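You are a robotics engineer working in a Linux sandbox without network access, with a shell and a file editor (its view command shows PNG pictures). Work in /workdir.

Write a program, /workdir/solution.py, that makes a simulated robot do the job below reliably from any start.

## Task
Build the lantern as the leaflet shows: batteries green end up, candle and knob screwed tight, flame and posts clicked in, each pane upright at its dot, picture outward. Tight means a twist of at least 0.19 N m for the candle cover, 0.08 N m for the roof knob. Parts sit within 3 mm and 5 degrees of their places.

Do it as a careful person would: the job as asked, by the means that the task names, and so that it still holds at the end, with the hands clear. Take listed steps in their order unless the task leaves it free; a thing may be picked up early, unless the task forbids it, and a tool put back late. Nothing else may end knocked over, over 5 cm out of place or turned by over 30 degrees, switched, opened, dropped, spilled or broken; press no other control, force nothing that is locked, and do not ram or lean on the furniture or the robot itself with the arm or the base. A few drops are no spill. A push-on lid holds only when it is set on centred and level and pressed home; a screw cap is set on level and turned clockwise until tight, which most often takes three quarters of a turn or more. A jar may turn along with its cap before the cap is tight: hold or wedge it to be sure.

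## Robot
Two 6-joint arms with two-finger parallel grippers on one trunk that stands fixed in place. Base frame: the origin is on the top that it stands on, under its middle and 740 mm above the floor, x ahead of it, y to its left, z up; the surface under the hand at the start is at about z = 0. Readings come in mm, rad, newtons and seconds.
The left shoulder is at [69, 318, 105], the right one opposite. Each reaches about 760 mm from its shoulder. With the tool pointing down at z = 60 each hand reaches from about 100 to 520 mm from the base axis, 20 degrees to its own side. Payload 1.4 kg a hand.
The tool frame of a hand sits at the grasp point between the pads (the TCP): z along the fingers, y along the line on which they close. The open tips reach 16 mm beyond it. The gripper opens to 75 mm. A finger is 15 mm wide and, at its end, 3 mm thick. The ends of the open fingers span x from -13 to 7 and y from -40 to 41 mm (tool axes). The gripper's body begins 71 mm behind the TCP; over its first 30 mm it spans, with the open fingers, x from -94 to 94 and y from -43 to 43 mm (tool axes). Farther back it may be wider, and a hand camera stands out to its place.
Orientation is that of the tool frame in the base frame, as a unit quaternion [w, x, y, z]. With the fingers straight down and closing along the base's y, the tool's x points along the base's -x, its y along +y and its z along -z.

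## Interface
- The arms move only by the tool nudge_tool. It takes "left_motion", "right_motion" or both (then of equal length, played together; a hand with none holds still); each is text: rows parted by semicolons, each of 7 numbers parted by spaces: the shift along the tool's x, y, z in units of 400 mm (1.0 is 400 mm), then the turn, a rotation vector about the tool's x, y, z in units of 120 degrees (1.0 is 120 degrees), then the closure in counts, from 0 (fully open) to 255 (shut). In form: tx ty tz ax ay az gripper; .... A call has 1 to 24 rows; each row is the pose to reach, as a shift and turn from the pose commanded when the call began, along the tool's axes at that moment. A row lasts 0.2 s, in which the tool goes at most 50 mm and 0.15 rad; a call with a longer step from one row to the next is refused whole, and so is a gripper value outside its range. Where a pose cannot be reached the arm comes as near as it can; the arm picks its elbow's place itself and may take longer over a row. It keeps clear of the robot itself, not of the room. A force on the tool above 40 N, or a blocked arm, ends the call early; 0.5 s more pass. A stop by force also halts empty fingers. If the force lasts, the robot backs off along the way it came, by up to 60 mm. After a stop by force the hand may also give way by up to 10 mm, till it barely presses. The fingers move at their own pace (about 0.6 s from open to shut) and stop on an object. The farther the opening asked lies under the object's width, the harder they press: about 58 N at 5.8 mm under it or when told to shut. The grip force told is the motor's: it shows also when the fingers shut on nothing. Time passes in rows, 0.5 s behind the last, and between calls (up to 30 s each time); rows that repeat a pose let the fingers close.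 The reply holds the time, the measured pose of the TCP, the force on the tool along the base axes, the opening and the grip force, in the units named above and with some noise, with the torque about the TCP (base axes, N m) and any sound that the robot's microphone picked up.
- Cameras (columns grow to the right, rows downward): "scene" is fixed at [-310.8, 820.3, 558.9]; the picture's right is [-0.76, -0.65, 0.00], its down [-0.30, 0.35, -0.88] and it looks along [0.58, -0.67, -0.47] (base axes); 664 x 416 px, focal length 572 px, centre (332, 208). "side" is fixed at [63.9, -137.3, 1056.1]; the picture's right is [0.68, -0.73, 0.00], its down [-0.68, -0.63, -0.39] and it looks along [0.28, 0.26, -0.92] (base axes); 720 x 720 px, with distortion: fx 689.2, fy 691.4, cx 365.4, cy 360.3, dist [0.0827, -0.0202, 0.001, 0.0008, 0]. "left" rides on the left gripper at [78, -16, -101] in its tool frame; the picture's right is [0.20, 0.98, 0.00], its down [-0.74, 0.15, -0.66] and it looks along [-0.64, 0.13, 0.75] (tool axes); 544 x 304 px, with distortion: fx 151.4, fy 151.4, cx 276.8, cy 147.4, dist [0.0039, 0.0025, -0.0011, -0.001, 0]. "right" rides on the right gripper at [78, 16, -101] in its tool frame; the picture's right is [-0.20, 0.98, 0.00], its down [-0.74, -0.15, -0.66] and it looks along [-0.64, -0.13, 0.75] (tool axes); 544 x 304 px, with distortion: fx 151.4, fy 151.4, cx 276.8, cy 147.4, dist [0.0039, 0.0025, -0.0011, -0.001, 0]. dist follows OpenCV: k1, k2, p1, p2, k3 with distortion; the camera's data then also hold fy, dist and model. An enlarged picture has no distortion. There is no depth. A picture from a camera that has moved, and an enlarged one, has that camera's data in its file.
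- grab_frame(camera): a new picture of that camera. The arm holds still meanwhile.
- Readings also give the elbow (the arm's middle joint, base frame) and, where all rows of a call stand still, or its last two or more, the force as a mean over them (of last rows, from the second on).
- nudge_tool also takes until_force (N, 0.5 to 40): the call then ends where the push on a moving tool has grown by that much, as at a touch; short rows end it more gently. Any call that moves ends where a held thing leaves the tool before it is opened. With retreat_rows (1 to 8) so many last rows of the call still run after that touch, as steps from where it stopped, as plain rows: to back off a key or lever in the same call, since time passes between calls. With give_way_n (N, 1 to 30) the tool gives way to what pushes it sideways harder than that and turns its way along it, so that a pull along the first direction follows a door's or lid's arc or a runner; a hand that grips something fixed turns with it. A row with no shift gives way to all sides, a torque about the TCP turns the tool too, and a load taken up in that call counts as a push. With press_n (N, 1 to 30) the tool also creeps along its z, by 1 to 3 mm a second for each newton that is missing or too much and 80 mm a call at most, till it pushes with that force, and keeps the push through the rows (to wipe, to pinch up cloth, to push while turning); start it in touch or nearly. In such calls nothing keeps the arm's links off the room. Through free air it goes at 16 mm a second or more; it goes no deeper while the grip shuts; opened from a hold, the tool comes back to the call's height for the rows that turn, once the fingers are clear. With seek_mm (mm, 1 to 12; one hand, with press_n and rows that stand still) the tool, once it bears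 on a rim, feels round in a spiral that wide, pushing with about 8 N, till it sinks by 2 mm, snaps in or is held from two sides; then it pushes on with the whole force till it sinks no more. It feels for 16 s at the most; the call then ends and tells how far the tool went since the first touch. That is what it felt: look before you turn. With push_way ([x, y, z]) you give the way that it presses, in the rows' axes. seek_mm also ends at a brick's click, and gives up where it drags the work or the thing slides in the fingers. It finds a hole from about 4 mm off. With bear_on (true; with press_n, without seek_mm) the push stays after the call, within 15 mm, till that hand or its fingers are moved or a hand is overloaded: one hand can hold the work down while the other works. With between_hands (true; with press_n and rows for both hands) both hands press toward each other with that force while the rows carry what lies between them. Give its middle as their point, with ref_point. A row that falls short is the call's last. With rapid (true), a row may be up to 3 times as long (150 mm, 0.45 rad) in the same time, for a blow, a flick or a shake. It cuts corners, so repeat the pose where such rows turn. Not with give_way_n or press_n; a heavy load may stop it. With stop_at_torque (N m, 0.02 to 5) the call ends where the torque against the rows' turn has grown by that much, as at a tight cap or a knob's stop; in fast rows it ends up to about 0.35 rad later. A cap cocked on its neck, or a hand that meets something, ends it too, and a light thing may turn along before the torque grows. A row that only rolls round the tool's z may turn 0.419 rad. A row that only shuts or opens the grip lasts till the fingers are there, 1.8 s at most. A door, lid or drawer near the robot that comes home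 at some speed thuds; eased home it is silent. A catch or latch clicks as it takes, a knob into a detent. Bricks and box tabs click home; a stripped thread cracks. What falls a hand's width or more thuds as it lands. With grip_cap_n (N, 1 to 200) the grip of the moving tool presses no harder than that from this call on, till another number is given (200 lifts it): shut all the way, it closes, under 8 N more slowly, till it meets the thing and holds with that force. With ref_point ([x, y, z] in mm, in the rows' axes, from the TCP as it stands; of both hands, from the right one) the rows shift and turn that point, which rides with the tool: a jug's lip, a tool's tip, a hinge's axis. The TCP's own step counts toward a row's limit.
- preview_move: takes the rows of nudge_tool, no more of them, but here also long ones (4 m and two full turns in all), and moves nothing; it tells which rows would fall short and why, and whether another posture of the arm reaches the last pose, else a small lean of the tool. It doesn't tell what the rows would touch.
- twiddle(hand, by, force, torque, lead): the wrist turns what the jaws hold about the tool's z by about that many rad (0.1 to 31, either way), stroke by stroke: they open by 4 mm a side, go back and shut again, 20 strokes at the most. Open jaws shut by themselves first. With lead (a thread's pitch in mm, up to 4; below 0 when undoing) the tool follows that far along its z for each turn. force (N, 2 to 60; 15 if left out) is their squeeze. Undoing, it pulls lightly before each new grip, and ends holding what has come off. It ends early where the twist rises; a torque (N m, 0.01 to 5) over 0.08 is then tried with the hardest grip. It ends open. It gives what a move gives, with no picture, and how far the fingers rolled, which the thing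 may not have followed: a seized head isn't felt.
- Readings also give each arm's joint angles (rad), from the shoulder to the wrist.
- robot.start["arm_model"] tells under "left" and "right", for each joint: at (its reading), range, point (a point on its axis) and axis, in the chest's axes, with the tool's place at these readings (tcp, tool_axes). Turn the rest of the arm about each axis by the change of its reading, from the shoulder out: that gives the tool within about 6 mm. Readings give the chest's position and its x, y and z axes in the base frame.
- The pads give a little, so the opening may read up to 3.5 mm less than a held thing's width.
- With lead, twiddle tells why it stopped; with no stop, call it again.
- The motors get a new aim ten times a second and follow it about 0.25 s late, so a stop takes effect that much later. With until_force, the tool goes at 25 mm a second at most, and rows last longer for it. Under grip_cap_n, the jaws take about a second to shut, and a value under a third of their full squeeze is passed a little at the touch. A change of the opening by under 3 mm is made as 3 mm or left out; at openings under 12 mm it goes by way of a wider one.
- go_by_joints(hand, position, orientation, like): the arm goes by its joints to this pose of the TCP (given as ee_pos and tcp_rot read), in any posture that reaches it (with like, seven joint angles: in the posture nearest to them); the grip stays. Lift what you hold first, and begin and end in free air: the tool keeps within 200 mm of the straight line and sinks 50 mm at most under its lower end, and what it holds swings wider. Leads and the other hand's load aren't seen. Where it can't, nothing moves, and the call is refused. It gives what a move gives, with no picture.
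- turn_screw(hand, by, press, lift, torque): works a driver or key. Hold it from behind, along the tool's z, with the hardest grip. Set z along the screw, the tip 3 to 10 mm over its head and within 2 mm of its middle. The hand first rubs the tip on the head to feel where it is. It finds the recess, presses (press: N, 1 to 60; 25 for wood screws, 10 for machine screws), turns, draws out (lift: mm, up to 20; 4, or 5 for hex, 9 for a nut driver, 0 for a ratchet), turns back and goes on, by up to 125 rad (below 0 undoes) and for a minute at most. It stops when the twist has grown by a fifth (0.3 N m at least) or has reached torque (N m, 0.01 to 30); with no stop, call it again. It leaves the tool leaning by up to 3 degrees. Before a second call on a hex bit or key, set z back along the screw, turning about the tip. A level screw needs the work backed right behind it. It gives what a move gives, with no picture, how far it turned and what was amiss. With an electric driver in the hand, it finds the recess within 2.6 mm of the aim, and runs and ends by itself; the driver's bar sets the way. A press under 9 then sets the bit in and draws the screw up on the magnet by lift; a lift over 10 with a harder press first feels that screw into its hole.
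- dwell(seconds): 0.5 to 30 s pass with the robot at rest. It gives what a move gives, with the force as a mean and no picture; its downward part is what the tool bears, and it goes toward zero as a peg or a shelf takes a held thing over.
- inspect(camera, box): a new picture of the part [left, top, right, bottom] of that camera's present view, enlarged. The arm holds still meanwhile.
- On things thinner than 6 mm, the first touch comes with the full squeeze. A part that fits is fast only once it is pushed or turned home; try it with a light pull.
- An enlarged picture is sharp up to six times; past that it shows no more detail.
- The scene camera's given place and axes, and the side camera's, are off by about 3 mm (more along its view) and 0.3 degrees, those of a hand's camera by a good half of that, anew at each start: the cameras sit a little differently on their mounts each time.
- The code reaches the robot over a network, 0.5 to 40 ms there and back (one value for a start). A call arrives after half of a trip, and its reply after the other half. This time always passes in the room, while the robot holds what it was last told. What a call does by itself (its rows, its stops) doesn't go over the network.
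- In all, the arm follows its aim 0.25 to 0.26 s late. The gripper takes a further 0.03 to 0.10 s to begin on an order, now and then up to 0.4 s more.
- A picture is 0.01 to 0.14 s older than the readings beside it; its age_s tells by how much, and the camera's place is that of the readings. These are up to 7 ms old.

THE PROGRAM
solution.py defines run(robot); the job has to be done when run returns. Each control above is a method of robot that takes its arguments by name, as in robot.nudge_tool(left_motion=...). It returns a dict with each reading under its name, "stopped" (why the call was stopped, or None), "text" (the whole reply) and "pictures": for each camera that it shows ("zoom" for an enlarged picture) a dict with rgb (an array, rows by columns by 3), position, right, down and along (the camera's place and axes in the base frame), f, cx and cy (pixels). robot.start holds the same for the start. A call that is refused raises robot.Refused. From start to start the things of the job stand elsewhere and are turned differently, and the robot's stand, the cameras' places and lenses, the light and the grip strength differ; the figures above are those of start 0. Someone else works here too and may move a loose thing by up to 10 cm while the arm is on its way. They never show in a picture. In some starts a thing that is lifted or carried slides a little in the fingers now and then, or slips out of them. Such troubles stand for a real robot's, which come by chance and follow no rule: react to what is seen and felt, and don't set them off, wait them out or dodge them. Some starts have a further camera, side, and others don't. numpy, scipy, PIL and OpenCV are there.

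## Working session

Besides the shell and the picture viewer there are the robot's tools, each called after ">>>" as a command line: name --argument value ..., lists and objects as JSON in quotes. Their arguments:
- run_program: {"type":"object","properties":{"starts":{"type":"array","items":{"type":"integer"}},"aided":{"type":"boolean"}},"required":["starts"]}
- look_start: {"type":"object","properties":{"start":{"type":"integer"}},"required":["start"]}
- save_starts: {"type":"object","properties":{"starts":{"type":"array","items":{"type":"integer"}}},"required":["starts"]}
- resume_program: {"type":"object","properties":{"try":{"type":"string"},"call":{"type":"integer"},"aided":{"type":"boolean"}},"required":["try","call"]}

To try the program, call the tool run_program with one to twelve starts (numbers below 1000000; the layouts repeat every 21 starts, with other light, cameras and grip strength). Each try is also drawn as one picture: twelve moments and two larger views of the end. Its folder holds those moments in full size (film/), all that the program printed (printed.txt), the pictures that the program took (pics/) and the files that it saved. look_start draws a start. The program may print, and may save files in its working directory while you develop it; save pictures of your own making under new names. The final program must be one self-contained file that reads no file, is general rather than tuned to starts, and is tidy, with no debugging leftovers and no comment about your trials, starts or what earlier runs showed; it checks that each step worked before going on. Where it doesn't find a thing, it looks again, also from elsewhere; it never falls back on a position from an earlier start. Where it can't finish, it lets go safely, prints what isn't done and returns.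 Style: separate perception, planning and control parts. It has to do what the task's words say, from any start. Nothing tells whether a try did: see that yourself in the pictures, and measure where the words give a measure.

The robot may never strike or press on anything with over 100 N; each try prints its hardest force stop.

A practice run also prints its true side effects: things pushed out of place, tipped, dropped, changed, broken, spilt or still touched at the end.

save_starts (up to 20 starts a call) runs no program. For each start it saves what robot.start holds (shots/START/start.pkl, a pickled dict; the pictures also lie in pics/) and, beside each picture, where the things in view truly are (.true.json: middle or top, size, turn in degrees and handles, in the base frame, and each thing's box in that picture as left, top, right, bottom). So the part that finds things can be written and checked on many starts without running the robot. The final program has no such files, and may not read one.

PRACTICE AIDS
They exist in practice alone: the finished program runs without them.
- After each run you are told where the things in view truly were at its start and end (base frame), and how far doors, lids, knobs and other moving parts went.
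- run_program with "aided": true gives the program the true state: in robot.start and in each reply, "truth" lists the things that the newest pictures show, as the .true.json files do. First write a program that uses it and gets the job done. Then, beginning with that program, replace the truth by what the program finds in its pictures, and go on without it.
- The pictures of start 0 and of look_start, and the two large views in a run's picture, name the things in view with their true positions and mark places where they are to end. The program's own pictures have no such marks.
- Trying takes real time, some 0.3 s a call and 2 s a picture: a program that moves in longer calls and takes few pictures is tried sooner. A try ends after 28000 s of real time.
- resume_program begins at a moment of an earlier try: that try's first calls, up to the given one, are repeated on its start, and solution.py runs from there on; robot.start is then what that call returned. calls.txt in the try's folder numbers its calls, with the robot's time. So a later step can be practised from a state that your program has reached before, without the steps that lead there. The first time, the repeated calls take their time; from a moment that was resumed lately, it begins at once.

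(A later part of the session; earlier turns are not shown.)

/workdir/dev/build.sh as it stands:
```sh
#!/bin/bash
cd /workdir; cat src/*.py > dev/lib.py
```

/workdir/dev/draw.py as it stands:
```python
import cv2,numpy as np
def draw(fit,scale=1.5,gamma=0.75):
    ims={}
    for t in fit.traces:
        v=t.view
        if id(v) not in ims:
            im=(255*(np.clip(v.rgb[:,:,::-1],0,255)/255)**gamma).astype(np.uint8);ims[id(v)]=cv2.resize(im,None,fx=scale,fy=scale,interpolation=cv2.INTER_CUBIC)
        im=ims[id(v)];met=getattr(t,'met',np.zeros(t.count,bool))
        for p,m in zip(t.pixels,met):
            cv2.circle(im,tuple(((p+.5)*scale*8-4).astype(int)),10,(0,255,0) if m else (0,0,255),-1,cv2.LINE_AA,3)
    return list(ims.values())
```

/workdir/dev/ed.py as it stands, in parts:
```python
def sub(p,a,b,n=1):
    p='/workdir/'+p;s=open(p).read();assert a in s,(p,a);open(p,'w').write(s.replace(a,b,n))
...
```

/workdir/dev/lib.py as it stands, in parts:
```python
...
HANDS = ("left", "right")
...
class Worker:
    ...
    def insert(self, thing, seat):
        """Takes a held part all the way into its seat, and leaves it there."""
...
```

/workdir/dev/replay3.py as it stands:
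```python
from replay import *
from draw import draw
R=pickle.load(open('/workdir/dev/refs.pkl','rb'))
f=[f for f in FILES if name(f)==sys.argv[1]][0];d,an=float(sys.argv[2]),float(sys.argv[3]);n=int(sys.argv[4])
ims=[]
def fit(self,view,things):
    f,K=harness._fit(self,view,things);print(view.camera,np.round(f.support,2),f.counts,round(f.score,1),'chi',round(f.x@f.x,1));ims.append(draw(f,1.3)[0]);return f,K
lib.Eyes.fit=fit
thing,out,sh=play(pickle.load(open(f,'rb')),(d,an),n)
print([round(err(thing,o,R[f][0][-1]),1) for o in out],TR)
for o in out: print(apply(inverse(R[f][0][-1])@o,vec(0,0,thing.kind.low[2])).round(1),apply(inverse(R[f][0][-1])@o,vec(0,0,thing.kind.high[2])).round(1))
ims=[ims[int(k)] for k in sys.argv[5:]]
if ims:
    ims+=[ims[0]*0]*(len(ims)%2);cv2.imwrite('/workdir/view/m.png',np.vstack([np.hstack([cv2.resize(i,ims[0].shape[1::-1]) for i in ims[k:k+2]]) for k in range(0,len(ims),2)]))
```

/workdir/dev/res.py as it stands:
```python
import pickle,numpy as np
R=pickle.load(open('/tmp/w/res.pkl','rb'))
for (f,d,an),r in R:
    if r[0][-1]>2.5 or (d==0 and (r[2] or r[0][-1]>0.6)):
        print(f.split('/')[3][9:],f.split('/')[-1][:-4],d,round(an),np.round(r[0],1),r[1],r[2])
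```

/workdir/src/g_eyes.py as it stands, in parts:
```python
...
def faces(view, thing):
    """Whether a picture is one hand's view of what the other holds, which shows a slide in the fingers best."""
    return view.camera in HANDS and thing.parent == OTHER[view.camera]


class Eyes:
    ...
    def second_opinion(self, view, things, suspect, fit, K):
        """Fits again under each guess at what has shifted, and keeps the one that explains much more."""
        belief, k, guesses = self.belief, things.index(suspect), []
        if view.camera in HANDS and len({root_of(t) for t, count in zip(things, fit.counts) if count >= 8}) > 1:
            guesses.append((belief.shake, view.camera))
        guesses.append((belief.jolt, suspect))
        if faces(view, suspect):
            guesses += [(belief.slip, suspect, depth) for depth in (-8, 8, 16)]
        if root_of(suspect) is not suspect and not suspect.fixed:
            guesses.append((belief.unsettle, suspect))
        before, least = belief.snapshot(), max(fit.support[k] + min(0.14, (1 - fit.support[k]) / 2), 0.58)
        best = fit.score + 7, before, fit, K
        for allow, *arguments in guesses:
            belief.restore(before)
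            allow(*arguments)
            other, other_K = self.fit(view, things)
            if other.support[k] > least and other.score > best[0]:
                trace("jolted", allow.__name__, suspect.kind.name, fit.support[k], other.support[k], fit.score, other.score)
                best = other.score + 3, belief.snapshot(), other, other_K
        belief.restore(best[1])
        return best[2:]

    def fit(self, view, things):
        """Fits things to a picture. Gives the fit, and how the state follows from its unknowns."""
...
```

View /workdir/view/m.png

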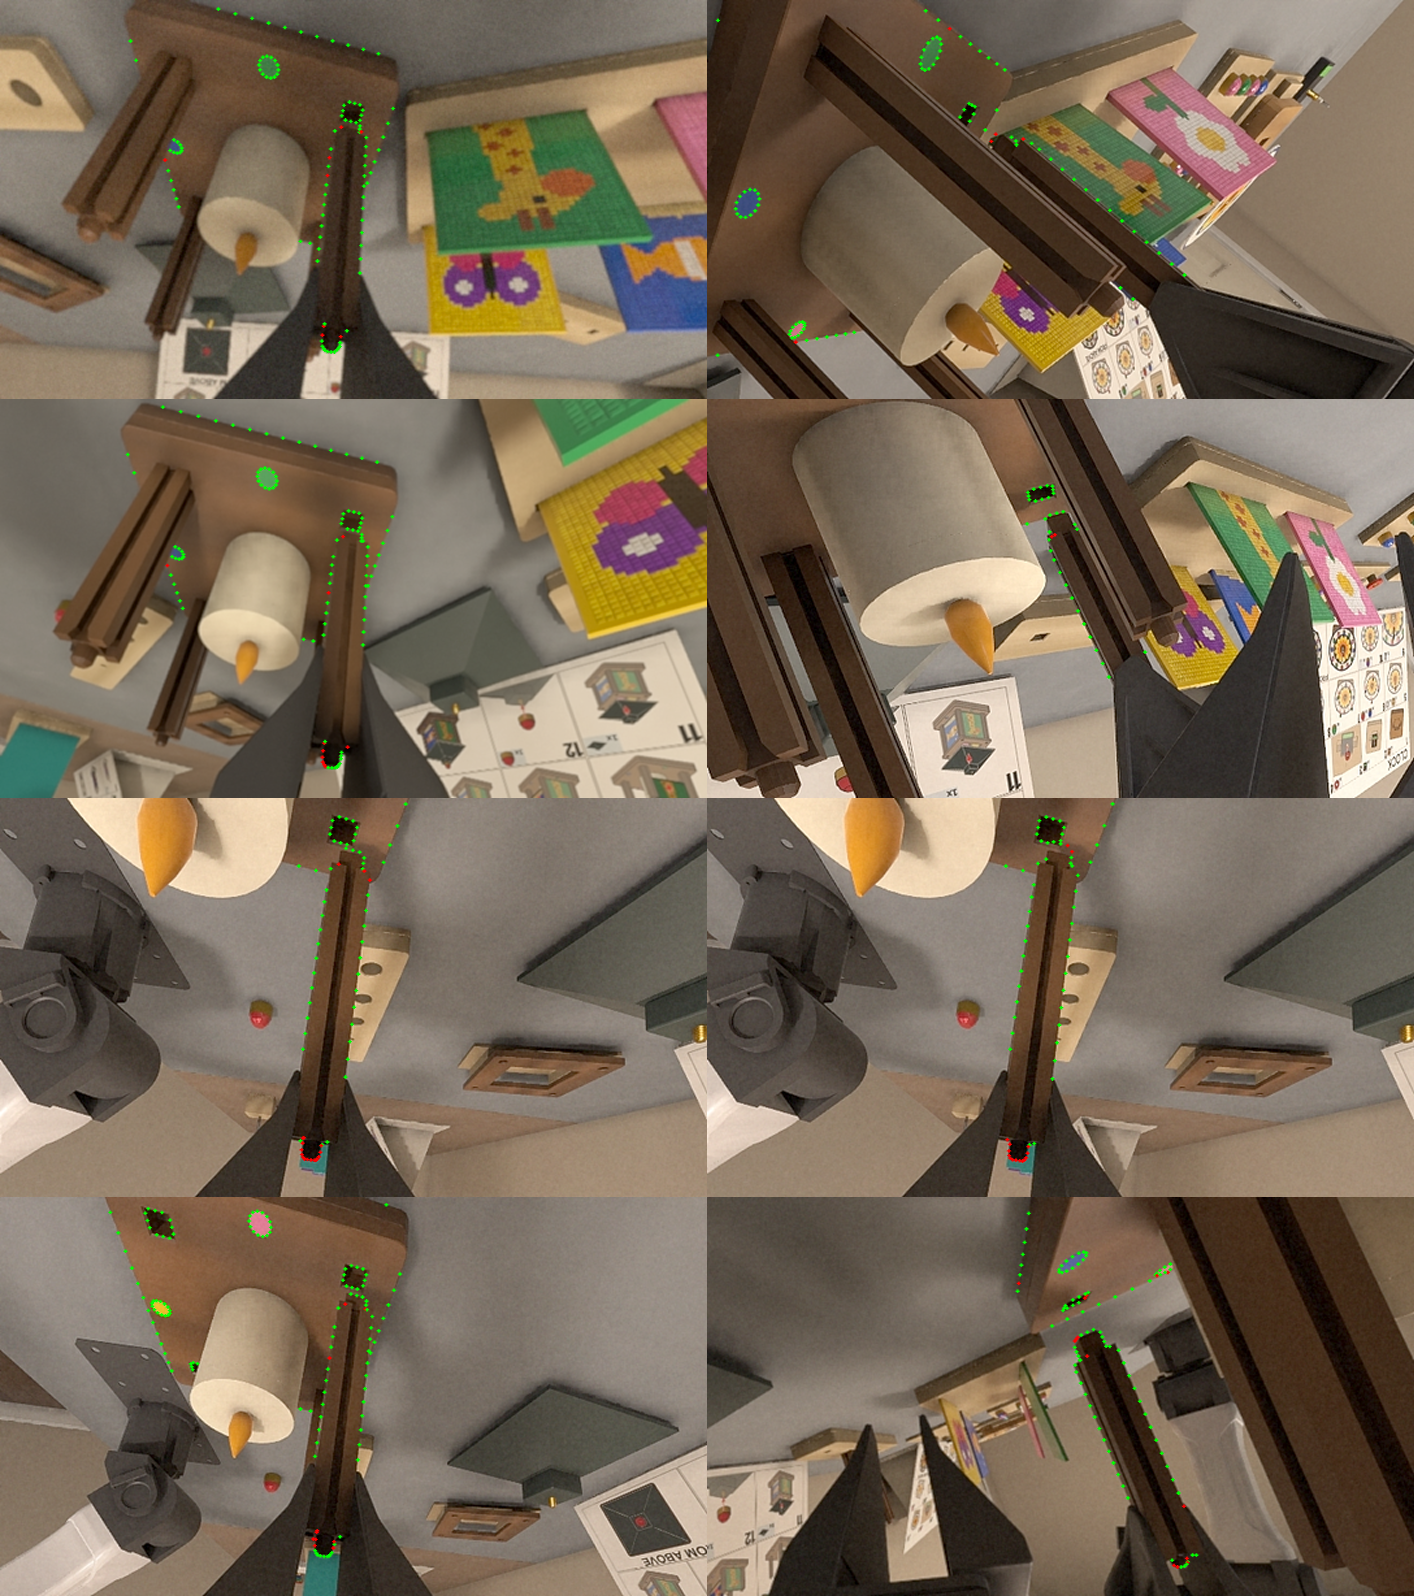

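```bash
cd /workdir && python - <<'E'
import sys;sys.path.insert(0,'dev')
from ed import *
sub('src/g_eyes.py','''        if faces(view, suspect):
''','''        if suspect.parent in HANDS:
''')
sub('src/g_eyes.py','best = fit.score + 7, before','best = fit.score + min(7, 2 + 0.1 * fit.counts[k]), before')
sub('src/g_eyes.py','best = other.score + 3, belief','best = other.score + min(3, 0.05 * fit.counts[k]), belief')
E
dev/build.sh; cd dev; python replay2.py 1 | grep -v "\[0 0 0 0\]"; python res.py
```

```text
('battery', 0) 24 >2.5mm after each look [1 0 0 0] med 0.1 max 2.0 cpu 0.4
('battery', 3) 24 >2.5mm after each look [9 0 0 0] med 0.2 max 1.6 cpu 0.5
('battery', 6) 24 >2.5mm after each look [6 1 1 1] med 0.2 max 6.1 cpu 0.6
('battery', 10) 24 >2.5mm after each look [4 0 0 0] med 0.2 max 2.1 cpu 0.6
('flame', 6) 8 >2.5mm after each look [2 0 0 0] med 0.2 max 2.3 cpu 1.0
('pane', 0) 32 >2.5mm after each look [5 0 0 0] med 0.0 max 0.6 cpu 0.6
('pane', 5) 32 >2.5mm after each look [32  3  2  2] med 0.6 max 3.0 cpu 0.8
('pane', 10) 32 >2.5mm after each look [29  1  0  0] med 0.3 max 1.2 cpu 1.0
('pane', 15) 32 >2.5mm after each look [26  0  0  0] med 0.3 max 1.3 cpu 1.1
('pane', 20) 32 >2.5mm after each look [17  0  0  0] med 0.2 max 1.3 cpu 1.1
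('post', 4) 32 >2.5mm after each look [18 10  5  4] med 0.5 max 10.8 cpu 0.5
('post', 8) 32 >2.5mm after each look [12  6  3  2] med 0.4 max 3.1 cpu 0.5
('post', 12) 32 >2.5mm after each look [10  2  1  1] med 0.3 max 6.0 cpu 0.5
('post', 18) 32 >2.5mm after each look [14  4  3  3] med 0.3 max 18.3 cpu 0.5
191 0138_battery 6 -7 [13.9 13.9 14.4  6.1] [0.75, 0.19, 0.73, 0.63] ['jolt', 'slip', 'slip']
191 0541_post 4 -3 [11.1  5.7  9.1  8.7] [0.81, 0.78, 0.75, 0.86] ['slip', 'slip', 'slip']
191 0541_post 8 0 [11.4  5.8  6.   3.1] [0.81, 0.73, 0.59, 0.88] ['slip', 'slip', 'slip', 'jolt']
192 0565_post 18 -1 [18.4 18.5 18.5  9.5] [0.73, 0.63, 0.73, 0.74] ['slip']
192 0740_flower_pane 5 5 [7.7 3.6 3.4 3. ] [0.87, 0.98, 0.83, 0.98] ['shake']
192 0895_roof 0 0 [0.2 0.1 0.1 2.1] [0.92, 0.86, 0.91, 0.93] ['jolt']
193 0644_fish_pane 0 0 [11.6  1.2  0.9  0.6] [0.87, 0.97, 0.73, 1.0] ['jolt']
195 0826_top_frame 0 0 [0.4 0.2 0.2 0.1] [0.96, 0.94, 0.97, 0.96] ['jolt']
196 0663_fish_pane 5 5 [8.4 3.6 3.  2.6] [0.77, 1.0, 0.87, 1.0] ['jolt']
196 0719_flower_pane 0 0 [10.2  0.6  0.2  0. ] [0.82, 1.0, 0.98, 0.99] ['shake', 'jolt']
198 0420_post 4 -6 [10.7 10.7 10.8 10.8] [0.75, 0.14, 0.71, 0.19] ['slip', 'slip']
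198 0420_post 18 2 [18.4 18.4 18.3 18.3] [0.71, 0.33, 0.77, 0.25] []
198 0462_post 4 1 [4.9 7.  5.9 5.9] [0.67, 0.93, 0.7, 0.89] ['jolt', 'slip']
198 0462_post 8 4 [2.6 2.7 2.6 2.5] [0.8, 0.91, 0.67, 0.87] ['slip']
198 0462_post 12 0 [12.3  7.   6.   6. ] [0.51, 0.89, 0.7, 0.87] ['jolt', 'slip']
198 0462_post 18 -1 [2.8 2.9 2.9 2.8] [0.8, 0.93, 0.62, 0.87] ['slip']
198 0533_post 4 3 [4.1 3.  3.  2.8] [0.75, 0.76, 0.56, 0.68] []
198 0660_fish_pane 0 0 [12.3  0.9  0.3  0.2] [0.89, 0.97, 0.91, 1.0] ['jolt']
198 0727_flower_pane 0 0 [8.6 1.4 1.  0. ] [0.96, 0.96, 1.0, 1.0] ['jolt']
198 0789_butterfly_pane 0 0 [1.1 0.2 0.2 0. ] [0.95, 0.96, 0.98, 0.93] ['jolt']
199 0226_battery 0 0 [1.9 0.1 0.3 2. ] [1.0, 0.85, 0.95, 0.88] ['jolt']
```

```bash
cd /workdir/dev && python replay3.py "199 0226_battery" 0 0 9; python replay3.py "192 0895_roof" 0 0 9 3 5
```

```text
right [1.   0.93] [39, 182] 207.9 chi 0.5
left [0.85 0.84] [40, 161] 167.8 chi 4.9
right [0.95 0.93] [39, 168] 192.8 chi 1.0
left [0.57 0.87] [40, 149] 151.8 chi 0.7
left [0.6  0.89] [40, 146] 153.9 chi 0.2
left [0.88 0.87] [41, 149] 164.6 chi 1.5
left [0.53 0.85] [36, 156] 150.8 chi 0.6
left [0.62 0.9 ] [37, 136] 144.7 chi 1.1
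left [0.41 0.9 ] [37, 136] 136.9 chi 0.5
right [0.72 0.91] [40, 161] 175.5 chi 2.1
left [0.82 0.89] [28, 140] 148.0 chi 0.1
left [0.82 0.89] [28, 140] 148.0 chi 0.1
left [0.89 0.89] [28, 140] 149.9 chi 0.4
left [0.42 0.8 ] [26, 156] 136.0 chi 0.0
left [0.65 0.89] [23, 136] 136.0 chi 0.1
left [0.45 0.89] [20, 136] 130.0 chi 0.0
right [0.65 0.93] [40, 164] 177.7 chi 1.0
right [0.72 0.92] [40, 163] 178.7 chi 1.2
right [0.85 0.93] [40, 164] 185.9 chi 0.6
right [0.48 0.88] [33, 174] 168.8 chi 0.7
right [0.65 0.93] [37, 163] 174.8 chi 0.8
right [0.45 0.93] [38, 164] 168.8 chi 0.7
left [0.72 0.9 ] [40, 139] 152.9 chi 4.5
left [0.88 0.9 ] [40, 139] 158.8 chi 4.9
left [0.9  0.89] [40, 141] 160.9 chi 0.6
left [0.22 0.83] [27, 155] 133.9 chi 0.4
left [0.52 0.9 ] [29, 133] 135.0 chi 0.1
left [0.36 0.9 ] [25, 133] 129.0 chi 0.1
right [0.69 0.95] [39, 166] 183.6 chi 1.8
right [0.79 0.94] [39, 166] 186.6 chi 1.7
right [0.98 0.95] [40, 167] 196.9 chi 0.5
right [0.61 0.9 ] [31, 178] 179.8 chi 0.6
right [0.58 0.95] [38, 166] 178.8 chi 0.9
right [0.53 0.95] [38, 166] 176.9 chi 0.4
[1.4, 1.9, 0.1, 0.3, 2.0, 0.7, 0.7, 2.2, 1.6, 2.1] [('jolted', 'jolt', 'battery', 0.575, 0.8780487804878049, np.float64(151.8150014698572), np.float64(164.6354953855974)), ('jolted', 'jolt', 'battery', 0.65, 0.85, np.float64(177.74514037675726), np.float64(185.86003727014472)), ('jolted', 'jolt', 'battery', 0.725, 0.9, np.float64(152.88325076339285), np.float64(160.85272086906735)), ('jolted', 'jolt', 'battery', 0.6923076923076923, 0.975, np.float64(183.56061477927884), np.float64(196.87646315890376))]
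[1.1 0.8 0.1] [ 0.5  0.2 48.9]
[1.4 1.1 0.1] [ 0.6  0.4 48.8]
[0.1 0.1 0.5] [ 0.  -0.2 49.3]
[0.2 0.2 0.5] [ 0.  -0.2 49.3]
[ 0.1 -2.   0.5] [ 0.1 -0.  49.3]
[-0.  -0.7  0.4] [ 0.1  0.  49.2]
[-0.1 -0.7  0.4] [ 0.   0.1 49.2]
[ 1.7  1.3 -0.2] [ 1.1  1.  48.6]
[ 0.1 -1.6  0.7] [ 0.   0.1 49.5]
[ 1.6  1.3 -0.1] [ 0.9  1.  48.6]
left [0.92 1.   0.   0.   1.   0.   0.  ] [77, 6, 0, 0, 3, 0, 0] 80.0 chi 0.2
right [0.86 0.78 0.   0.   0.   1.   0.  ] [28, 37, 0, 0, 0, 11, 0] 63.3 chi 2.6
left [0.91 1.   0.   0.   1.   0.   0.  ] [77, 9, 0, 0, 5, 0, 0] 83.9 chi 0.2
right [0.79 0.74 0.   0.   0.   1.   0.  ] [28, 19, 0, 0, 0, 11, 0] 46.9 chi 0.4
right [0.86 0.74 0.   0.   0.   1.   0.  ] [28, 19, 0, 0, 0, 11, 0] 48.9 chi 0.6
right [0.93 0.79 0.   0.   0.   1.   0.  ] [28, 19, 0, 0, 0, 11, 0] 51.9 chi 0.5
right [0.7  0.62 0.   0.   0.   1.   0.  ] [27, 24, 0, 0, 0, 11, 0] 44.6 chi 1.5
right [0.93 0.79 0.   0.   0.   1.   0.  ] [28, 19, 0, 0, 0, 11, 0] 51.1 chi 3.7
right [0.2 1.  0.  0.  0.  1.  0. ] [35, 4, 0, 0, 0, 11, 0] 21.6 chi 1.7
left [0.87 1.   0.   0.   1.   0.   0.  ] [77, 8, 0, 0, 4, 0, 0] 78.6 chi 1.4
right [0.89 0.79 0.   0.   0.   1.   0.  ] [28, 19, 0, 0, 0, 11, 0] 50.9 chi 0.3
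[0.3, 0.2, 0.1, 0.1, 2.1, 0.1, 0.1] [('jolted', 'jolt', 'roof', 0.7857142857142857, 0.9285714285714286, np.float64(46.901066994773686), np.float64(51.88602923472706))]
[-0.1  0.   0.5] [-0.1  0.  69.4]
[ 0.1 -0.   0.3] [-0.  -0.  69.2]
[-0.  -0.   0.3] [ 0.  -0.1 69.2]
[ 0.  -0.   0.3] [ 0.  -0.  69.2]
[ 0.4 -0.3 -0. ] [ 0.2 -0.1 68.9]
[-0.   0.   0.3] [ 0.   0.  69.2]
[0.  0.  0.3] [ 0.1  0.1 69.2]
```

View /workdir/view/m.png

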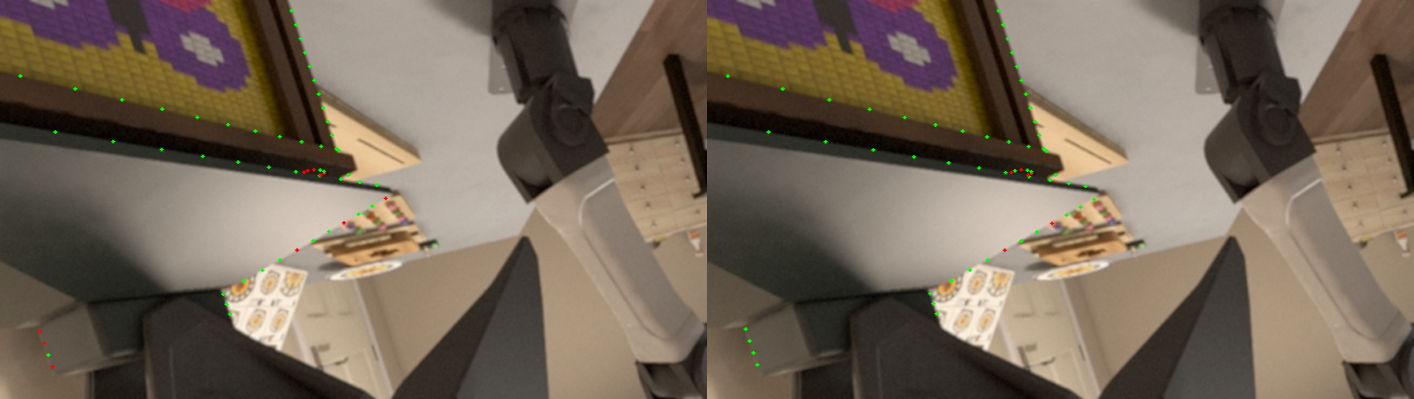

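```bash
cd /workdir && python - <<'E'
import sys;sys.path.insert(0,'dev')
from ed import *
sub('src/g_eyes.py','best = fit.score + min(7, 2 + 0.1 * fit.counts[k]), before','best = fit.score + 7, before')
sub('src/g_eyes.py','best = other.score + min(3, 0.05 * fit.counts[k]), belief','best = other.score + 3, belief')
E
dev/build.sh; cd dev; python replay2.py 1 | grep -v "\[0 0 0 0\]"; python res.py; cd ..; python dev/final.py; diff -r dev/src_ctx14 src
```

```text
('battery', 0) 24 >2.5mm after each look [1 0 0 0] med 0.1 max 2.0 cpu 0.4
('battery', 3) 24 >2.5mm after each look [9 0 0 0] med 0.2 max 1.6 cpu 0.5
('battery', 6) 24 >2.5mm after each look [6 1 1 1] med 0.2 max 6.1 cpu 0.6
('battery', 10) 24 >2.5mm after each look [2 0 0 0] med 0.2 max 2.1 cpu 0.5
('flame', 6) 8 >2.5mm after each look [2 0 0 0] med 0.2 max 2.3 cpu 0.9
('pane', 0) 32 >2.5mm after each look [5 0 0 0] med 0.0 max 0.6 cpu 0.6
('pane', 5) 32 >2.5mm after each look [32  5  4  2] med 0.7 max 3.0 cpu 0.8
('pane', 10) 32 >2.5mm after each look [29  1  0  0] med 0.3 max 1.2 cpu 1.0
('pane', 15) 32 >2.5mm after each look [26  2  0  0] med 0.3 max 1.3 cpu 1.0
('pane', 20) 32 >2.5mm after each look [17  0  0  0] med 0.2 max 1.3 cpu 1.1
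('post', 4) 32 >2.5mm after each look [17 10  4  4] med 0.5 max 8.7 cpu 0.5
('post', 8) 32 >2.5mm after each look [12  6  3  2] med 0.3 max 6.1 cpu 0.5
('post', 12) 32 >2.5mm after each look [10  3  2  1] med 0.3 max 6.0 cpu 0.5
('post', 18) 32 >2.5mm after each look [15  6  4  3] med 0.3 max 18.3 cpu 0.5
191 0138_battery 6 -7 [13.9 13.9 14.4  6.1] [0.75, 0.19, 0.73, 0.63] ['jolt', 'slip', 'slip']
191 0541_post 4 -3 [11.1  5.7  9.1  8.7] [0.81, 0.78, 0.75, 0.86] ['slip', 'slip', 'slip']
191 0541_post 8 0 [11.4  5.8  6.   6.1] [0.81, 0.73, 0.59, 0.71] ['slip', 'slip', 'slip']
192 0565_post 18 -1 [18.4 18.5 18.5  9.5] [0.73, 0.63, 0.73, 0.74] ['slip']
192 0740_flower_pane 5 5 [7.7 3.6 3.4 3. ] [0.87, 0.98, 0.83, 0.98] ['shake']
193 0644_fish_pane 0 0 [11.6  1.2  0.9  0.6] [0.87, 0.97, 0.73, 1.0] ['jolt']
195 0540_post 4 5 [5.4 4.6 4.6 4.5] [0.73, 0.79, 0.66, 0.83] []
195 0826_top_frame 0 0 [0.4 0.2 0.2 0.1] [0.96, 0.94, 0.97, 0.96] ['jolt']
196 0663_fish_pane 5 5 [8.4 3.6 3.  2.6] [0.77, 1.0, 0.87, 1.0] ['jolt']
196 0719_flower_pane 0 0 [10.2  0.6  0.2  0. ] [0.82, 1.0, 0.98, 0.99] ['shake', 'jolt']
198 0420_post 18 2 [18.4 18.4 18.3 18.3] [0.71, 0.33, 0.77, 0.25] []
198 0462_post 4 1 [4.9 7.  5.9 5.9] [0.67, 0.93, 0.7, 0.89] ['jolt', 'slip']
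198 0462_post 8 4 [2.6 2.7 2.6 2.5] [0.8, 0.91, 0.67, 0.87] ['slip']
198 0462_post 12 0 [12.3  7.   6.   6. ] [0.51, 0.89, 0.7, 0.87] ['jolt', 'slip']
198 0462_post 18 -1 [2.8 2.9 2.9 2.8] [0.8, 0.93, 0.62, 0.87] ['slip']
198 0533_post 4 3 [4.1 3.  3.  2.8] [0.75, 0.76, 0.56, 0.68] []
198 0660_fish_pane 0 0 [12.3  0.9  0.3  0.2] [0.89, 0.97, 0.91, 1.0] ['jolt']
198 0727_flower_pane 0 0 [8.6 1.4 1.  0. ] [0.96, 0.96, 1.0, 1.0] ['jolt']
199 0226_battery 0 0 [1.9 0.1 0.3 2. ] [1.0, 0.85, 0.95, 0.88] ['jolt']
unused global _ 191
unused global _ 192
shadows faces in finger_shape 587
3119 lines; longest 140 ; over 140: 0
diff -r dev/src_ctx14/f_belief.py src/f_belief.py
88c88
<         self.x, self.P, things = snapshot
---
>         self.x, self.P, things = snapshot[0].copy(), snapshot[1].copy(), snapshot[2]
194a195,200
> 
>     def slip(self, thing, depth):
>         """Supposes that a held thing has slid down between the pads by about so much."""
>         across = self.frame(thing.parent)[:3, 1]
>         thing.local = inverse(self.frame(thing.parent)) @ shift(*(across * across[2] - UP) * depth) @ self.frame(thing)
>         self.jolt(thing)
diff -r dev/src_ctx14/g_eyes.py src/g_eyes.py
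6a7,11
> def faces(view, thing):
>     """Whether a picture is one hand's view of what the other holds, which shows a slide in the fingers best."""
>     return view.camera in HANDS and thing.parent == OTHER[view.camera]
> 
> 
10c15
<     ENOUGH, GOOD = 0.42, 0.7
---
>     ENOUGH, GOOD, CLEAR = 0.42, 0.7, 0.85
85,87c90,94
<             if jolts and seen[worst] < self.GOOD and root_of(worst) not in tried:
<                 tried.add(root_of(worst))
<                 fit, K = self.second_opinion(view, things, worst, fit, K)
---
>             suspects = [t for t in seen if seen[t] < (self.CLEAR if faces(view, t) else self.GOOD) and root_of(t) not in tried]
>             if jolts and suspects:
>                 suspect = min(suspects, key=seen.get)
>                 tried.add(root_of(suspect))
>                 fit, K = self.second_opinion(view, things, suspect, fit, K)
112a120,121
>         if suspect.parent in HANDS:
>             guesses += [(belief.slip, suspect, depth) for depth in (-8, 8, 16)]
115c124
<         before, least = belief.P, max(fit.support[k] + 0.14, 0.58)
---
>         before, least = belief.snapshot(), max(fit.support[k] + min(0.14, (1 - fit.support[k]) / 2), 0.58)
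117,119c126,128
<         for allow, subject in guesses:
<             belief.P = before.copy()
<             allow(subject)
---
>         for allow, *arguments in guesses:
>             belief.restore(before)
>             allow(*arguments)
123,124c132,133
<                 best = other.score + 3, belief.P, other, other_K
<         belief.P = best[1]
---
>                 best = other.score + 3, belief.snapshot(), other, other_K
>         belief.restore(best[1])
```

```bash
cd /workdir && sed -i 's/def faces(view, thing)/def watches(view, thing)/; s/if faces(view, t)/if watches(view, t)/' src/g_eyes.py && dev/build.sh && python dev/final.py && cat dev/final.py && sed -n 1,60p src/a_geometry.py && cat src/c_parts.py
```

```text
unused global _ 191
unused global _ 192
3119 lines; longest 140 ; over 140: 0
"""builds the self-contained solution from src"""
import glob,re,ast,sys
text=''.join(open(f).read() for f in sorted(glob.glob('/workdir/src/*.py')))
lines=[l for l in text.split('\n') if not re.match(r'\s*trace\("',l)]
text='\n'.join(lines)
text=re.sub(r'\n{4,}','\n\n\n',text)
text=re.sub(r'([^\n])\n\n(# ={20})',r'\1\n\n\n\2',text).replace('import Rotation\n\n\n#','import Rotation\n\n#')
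text=re.sub(r'(# ={20,}\n)\n(def |class )',r'\1\n\n\2',text)
tree=ast.parse(text)
out=sys.argv[1] if len(sys.argv)>1 else '/workdir/dev/final_solution.py'
open(out,'w').write(text.rstrip('\n')+'\n')
# unused names
names=[n for n in ast.walk(tree)]
loads={}
for n in names:
    if isinstance(n,ast.Name) and isinstance(n.ctx,ast.Load): loads[n.id]=loads.get(n.id,0)+1
    if isinstance(n,ast.Attribute) and isinstance(n.ctx,ast.Load): loads[n.attr]=loads.get(n.attr,0)+1
for n in names:
    if isinstance(n,(ast.FunctionDef,ast.ClassDef)) and n.name not in loads and not n.name.startswith('__') and n.name!='run': print('unused def',n.name,n.lineno)
    if isinstance(n,ast.Attribute) and isinstance(n.ctx,ast.Store) and n.attr not in loads: print('unused attr',n.attr,n.lineno)
    if isinstance(n,(ast.Import,ast.ImportFrom)):
        for a in n.names:
            if (a.asname or a.name) not in loads: print('unused import',a.name)
for n in tree.body:
    if isinstance(n,ast.Assign):
        for t in ast.walk(n):
            if isinstance(t,ast.Name) and isinstance(t.ctx,ast.Store) and t.id not in loads: print('unused global',t.id,t.lineno)
top={n.name for n in tree.body if isinstance(n,(ast.FunctionDef,ast.ClassDef))}
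for f in names:
    if isinstance(f,ast.FunctionDef):
        st={t.id for t in ast.walk(f) if isinstance(t,ast.Name) and isinstance(t.ctx,ast.Store)}|{a.arg for a in f.args.args}
        ld={t.id for t in ast.walk(f) if isinstance(t,ast.Name) and isinstance(t.ctx,ast.Load)}
        for v in st-ld-{'_','self'}: print('unused local',v,'in',f.name,f.lineno)
        for v in st&top: print('shadows',v,'in',f.name,f.lineno)
print(len(text.split('\n')),'lines; longest',max(map(len,text.split('\n'))),'; over 140:',sum(len(l)>140 for l in text.split('\n')))
assert 'trace(' not in text.replace('_trace(','')
"""Builds the lantern kit with a two-armed robot.

Parts of this file: geometry, models of the parts and of the robot, perception,
planning, control, and the job itself.  Lengths are in mm and angles in rad;
a pose is a 4 x 4 matrix.
"""
import contextlib
import itertools
import math

import cv2
import numpy as np
from scipy.ndimage import distance_transform_edt
from scipy.sparse.csgraph import dijkstra
from scipy.spatial import ConvexHull
from scipy.spatial.distance import cdist
from scipy.spatial.transform import Rotation

# ============================================================================
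# Geometry
# ============================================================================

DEG = math.pi / 180
UP = np.array([0.0, 0.0, 1.0])


def vec(*values):
    return np.array(values, float)


def unit(v):
    v = np.asarray(v, float)
    return v / (np.linalg.norm(v, axis=-1, keepdims=True) + 1e-12)


def norm(v):
    return float(np.linalg.norm(v))


def wrap(angle, period=2 * math.pi):
    return (angle + period / 2) % period - period / 2


def pose(rotation=None, position=None):
    T = np.eye(4)
    if rotation is not None:
        T[:3, :3] = rotation
    if position is not None:
        T[:3, 3] = position
    return T


def shift(x=0.0, y=0.0, z=0.0):
    return pose(None, (x, y, z))


def turn_x(a):
    c, s = math.cos(a), math.sin(a)
    return np.array([[1, 0, 0, 0], [0, c, -s, 0], [0, s, c, 0], [0, 0, 0, 1.0]])



# ============================================================================
# Models: the kit
# ============================================================================

BASE_TOP, HOLDER_TOP, CELL_FLOOR, POST_TOP = 24.0, 38.0, 24.0, 134.0
POST_PITCH, CELL_PITCH, DOT_REACH = 48.0, 16.6, 61.0
SIDES = {"green": (0, -1), "blue": (1, 0), "pink": (0, 1), "yellow": (-1, 0)}
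CORNERS = ((1, -1), (1, 1), (-1, 1), (-1, -1))


def base_shape():
    s = Shape().body(square(68.5, 0), square(68.5, BASE_TOP - 1.5)).body(ring(25.6, 20), ring(25.6, HOLDER_TOP - 1.2))
    s.oblong((69.75, 69.75), [(-9, 0.3), (0, 0.3), (0, 23.9), (-9, 23.9)], ["brown"] * 3, count=(14, 14), inset=9)
    for colour, (x, y) in SIDES.items():
        s.lathe([(9, 24.3), (5, 24.3), (0, 24.3)], ["brown", colour], (x * DOT_REACH, y * DOT_REACH), 14)
    for x, y in CORNERS:
        s.oblong((5, 5), [(3, BASE_TOP), (1, BASE_TOP), (0.5, BASE_TOP - 1), (0.5, 10)], ["brown", "brown", "hollow"],
                 (x * POST_PITCH, y * POST_PITCH), (3, 3), 0.5)
    s.lathe([(30, BASE_TOP), (25.65, BASE_TOP), (25.65, HOLDER_TOP), (20, HOLDER_TOP)], ["brown", "black", "black"],
            count=36, flanks=[1])
    for x in (-1, 0, 1):
        s.lathe([(9, HOLDER_TOP), (7.45, HOLDER_TOP), (7.45, 25)], ["black", "hollow"], (x * CELL_PITCH, 0), 12)
    return s


def battery_shape(r=7.0, re=6.9, z0=0.3, zg=36.2, z1=49.5):
    s = Shape().body(ring(6.7, 0.5), ring(6.7, 49.3))
    return s.lathe([(0, z0), (re, z0), (r, 2), (r, zg), (r, 48), (re, z1), (0, z1)],
                   ["black", "black", "black", "lime", "lime", "lime"], count=18, skip=(2, 4), flanks=(2, 3))


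def cover_shape(r=29.0, z0=0.0, z1=62.0):
    s = Shape().body(ring(28.8, 0.3, count=24), ring(28.8, 61.3, count=24))
    s.lathe([(20, z0), (r, z0), (r, z1), (20, z1)], ["wax", "wax", "wax top"], count=40, flanks=[1])
    return s.lathe([(9, z1), (3.0, z1 - 0.7), (3.0, 55)], ["wax top", "wax"], count=12)


def flame_shape(rp=2.7, z0=0.0, r0=1.9, rs=3.8, zs=6.8, r1=6.2, z1=9.6, r2=6.35, z2=17.5, r3=3.8, z3=25.9, r4=0.3, z4=34.0):
    s = Shape().body(ring(3.6, 7.3), ring(6, 10), ring(6.1, 17.8), ring(0.2, 33)).body(ring(2.5, 0.3), ring(2.5, 7))
    profile = [(0, z0), (r0, z0), (rp, 1.2), (rp, zs), (rs, zs), (r1, z1), (r2, z2), (r3, z3), (r4, z4)]
    return s.lathe(profile, ["wax"] * 3 + ["orange"] * 5, count=14, flanks=(2, 4, 5, 6, 7))


def post_shape(h=8.0, top=110.0, peg=12.0, hp=5.0, rt=3.5, zt=115.0, rc=2.3, zc=116.9):
    s = Shape().body(square(7.8, 0.2), square(7.8, top - 0.3)).body(square(hp - 0.3, -peg + 0.5), square(hp - 0.3, 0))
    s.body(ring(3, top - 1, count=8), ring(3, zt, count=8))
    s.uprights((h, h), (0, top), "brown", count=16).uprights((hp, hp), (-peg + 1.5, 0), "brown", count=4)
    for x, y in CORNERS:
        s.oblong((2, 2), [(-1, top - 5), (0, top - 5), (0, top), (-1, top)], ["brown"] * 3, ((h - 2) * x, (h - 2) * y), (2, 2), skip=(1,))
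    s.oblong((h, h), [(-2, 0), (0, 0), (0, 5)], ["brown"] * 2, count=(2, 2), inset=-2.5)
    s.oblong((hp - 0.6, hp - 0.6), [(-2, -peg), (0, -peg), (0.6, -peg + 1.5)], ["brown"] * 2, count=(3, 3))
    return s.lathe([(rt, top), (rt, zt), (rc, zc), (0, zc)], ["brown"] * 3, count=10, flanks=(0, 1))


def sheet_shape(material, w=43.1, t=1.45, top=109.0):
    s = Shape().body(box_corners((0.3 - w, w - 0.3), (0.15 - t, t - 0.15), (0.2, top - 0.2)))
    s.oblong((w, t), [(-1, 0), (0, 0), (0, top), (-1, top)], [material] * 3, count=(20, 1))
    return s.uprights((w, t), (0, top), material, count=20)


def frame_shape(h=60.75, z0=0.0, z1=7.9, o=35.15, r=3.85, c=0.5):
    s = Shape()
    for k in range(4):
        s.body(apply(turn_z(k * math.pi / 2), box_corners((-60, 60), (36, 60), (1.2, 6.8))))
    s.oblong((h, h), [(-9, z0), (0, z0), (0, z1), (-9, z1)], ["brown"] * 3, count=(14, 14), inset=4)
    s.oblong((o, o), [(9, z1), (0, z1 - c), (0, z0 + c), (9, z0)], ["brown"] * 3, count=(10, 10), inset=2)
    for x, y in CORNERS:
        s.lathe([(9, z1), (r, z1 - c), (r, z0 + c), (9, z0)], ["brown", "hollow", "brown"], (x * POST_PITCH, y * POST_PITCH), 10)
    return s


def roof_shape(h=65.7, z0=6.5, z1=10.4, ha=19.0, za=41.5, hb=16.65, hb2=16.65, zb=60.0, r=2.4, zs=69.7, hp=34.0):
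    s = Shape().body(square(h - 0.5, z0 + 0.3), square(h - 0.5, z1 - 0.3), square(ha - 0.5, za - 0.5))
    s.body(box_corners((0.7 - hb, hb - 0.7), (0.7 - hb2, hb2 - 0.7), (za - 3, zb + 0.5))).body(square(hp - 0.5, 0.3), square(hp - 0.5, z0))
    s.body(ring(2.6, zb - 1, count=8), ring(2.6, zs - 0.5, count=8))
    s.oblong((h, h), [(-9, z0), (0, z0), (0, z1), (ha - h, za)], ["slate"] * 3, count=(14, 14), inset=3)
    s.oblong((hb, hb2), [(0, za), (0, zb), (-5, zb)], ["slate"] * 2, count=(5, 5), inset=2)
    s.uprights((hb - 0.4, hb2 - 0.4), (za, zb - 1), "slate", count=4)
    s.oblong((hp, hp), [(-9, 0), (0, 0), (0, z0)], ["slate"] * 2, count=(8, 8), inset=2)
    for x, y in CORNERS:
        s.line(vec(h * x, h * y, z1), vec(ha * x, ha * y, za), [(x * (za - z1), 0, h - ha), (0, y * (za - z1), h - ha)], ("slate",) * 2, 10)
    return s.lathe([(9, zb), (r, zb), (r, zs - 0.4), (0, zs - 0.4)], ["slate", "brass", "brass"], count=12, flanks=[1])


def knob_shape(r=11.4, z0=0.0, z1=12.4, r2=9.1, z2=18.2, r3=5.8, z3=22.7, z4=22.9):
    s = Shape().body(ring(r - 0.5, 0.4), ring(r - 0.5, z1), ring(r2 - 0.5, z2), ring(r3 - 0.5, z3 - 0.4))
    profile = [(0, z0), (r, z0), (r, z1), (r2, z2), (r3, z3), (0.1, z4)]
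    return s.lathe(profile, ["brass"] * 2 + ["red"] * 3, count=20, flanks=(1, 2, 3, 4))


def board_shape(hx, hy, top):
    s = Shape().body(box_corners((0.5 - hx, hx - 0.5), (0.5 - hy, hy - 0.5), (0, top - 0.5)))
    return s.oblong((hx, hy), [(-5, 0), (0, 0), (0, top), (-5, top)], ["wood"] * 3, count=(int(hx / 5) + 1, int(hy / 5) + 1), inset=3)


def stand_shape(hx=35.0, hy=76.0, z0=4.0, near=38.0, far=58.0):
    s = board_shape(hx, hy, z0)
    for side in (-1, 1):
        middle, half = (0, side * (near + far) / 2), (hx, (far - near) / 2)
        s.body(box_corners((0.5 - hx, hx - 0.5), (side * near, side * far), (0, 17.5))).uprights(half, (z0, 18), "wood", middle, 3)
    return s


BASE = Kind("base", base_shape())
BATTERY = Kind("battery", battery_shape(), 0, 14.0, [((0, 0, 44), 8)], (-30, -15, 0, 12, 22, 32, 42), [((0, 0, 43), 5.5)])
COVER = Kind("candle cover", cover_shape(), 0, 58.0, [((0, 0, 48), 10)], (-15, 0, 10, 20, 30, 40), [((0, 0, 38), 10)])
FLAME = Kind("flame", flame_shape(), 0, 12.8, [((0, 0, 15), 6.2), ((0, 0, 18.5), 6.2)],
             (-110, -90, -70, -48, -42, -20, 0, 22, 40, 70, 76, 80, 90, 110))
POST = Kind("post", post_shape(), 4, 16.0, [((0, 0, 80), 10), ((0, 0, 98), 10)], low_holds=[((0, 0, 95), 6)])
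PANE_HOLDS = [((x, 0, z), 11) for x in (-6, 6) for z in (68, 78, 88)]
PANES = {colour: Kind(name + " pane", sheet_shape(colour), 1, 3.0, PANE_HOLDS, (10, 16, 22, 28, 34, 41, 48))
         for colour, name in (("green", "giraffe"), ("blue", "fish"), ("pink", "flower"), ("yellow", "butterfly"))}
FRAME = Kind("top frame", frame_shape(), 4, 26.0, [((x, y, 5), 8) for x in (-8, 8) for y in (-48, 48)],
             low_holds=[((x, y, 4.5), 5.5) for x in (-8, 8) for y in (-48, 48)], low_tilts=(-12, 0, 12, 22))
ROOF = Kind("roof", roof_shape(), 4, 33.5, [((0, 0, 54), 8)])
KNOB = Kind("knob", knob_shape(), 0, 23.0, [((0, 0, 8.5), 6.5)], (-20, 0, 15, 22, 29, 36), [((0, 0, 7.5), 6.5)])
BAR = Kind("bar", board_shape(105, 22.5, 17), 2)
PANE_RACK = Kind("pane rack", board_shape(116, 60, 14), 2)
POST_RACK = Kind("post rack", board_shape(105, 30, 19), 2)
STAND = Kind("stand", stand_shape(), 2)
LEAFLET = Kind("leaflet", sheet_shape("paper", 210, 1, 298))
```

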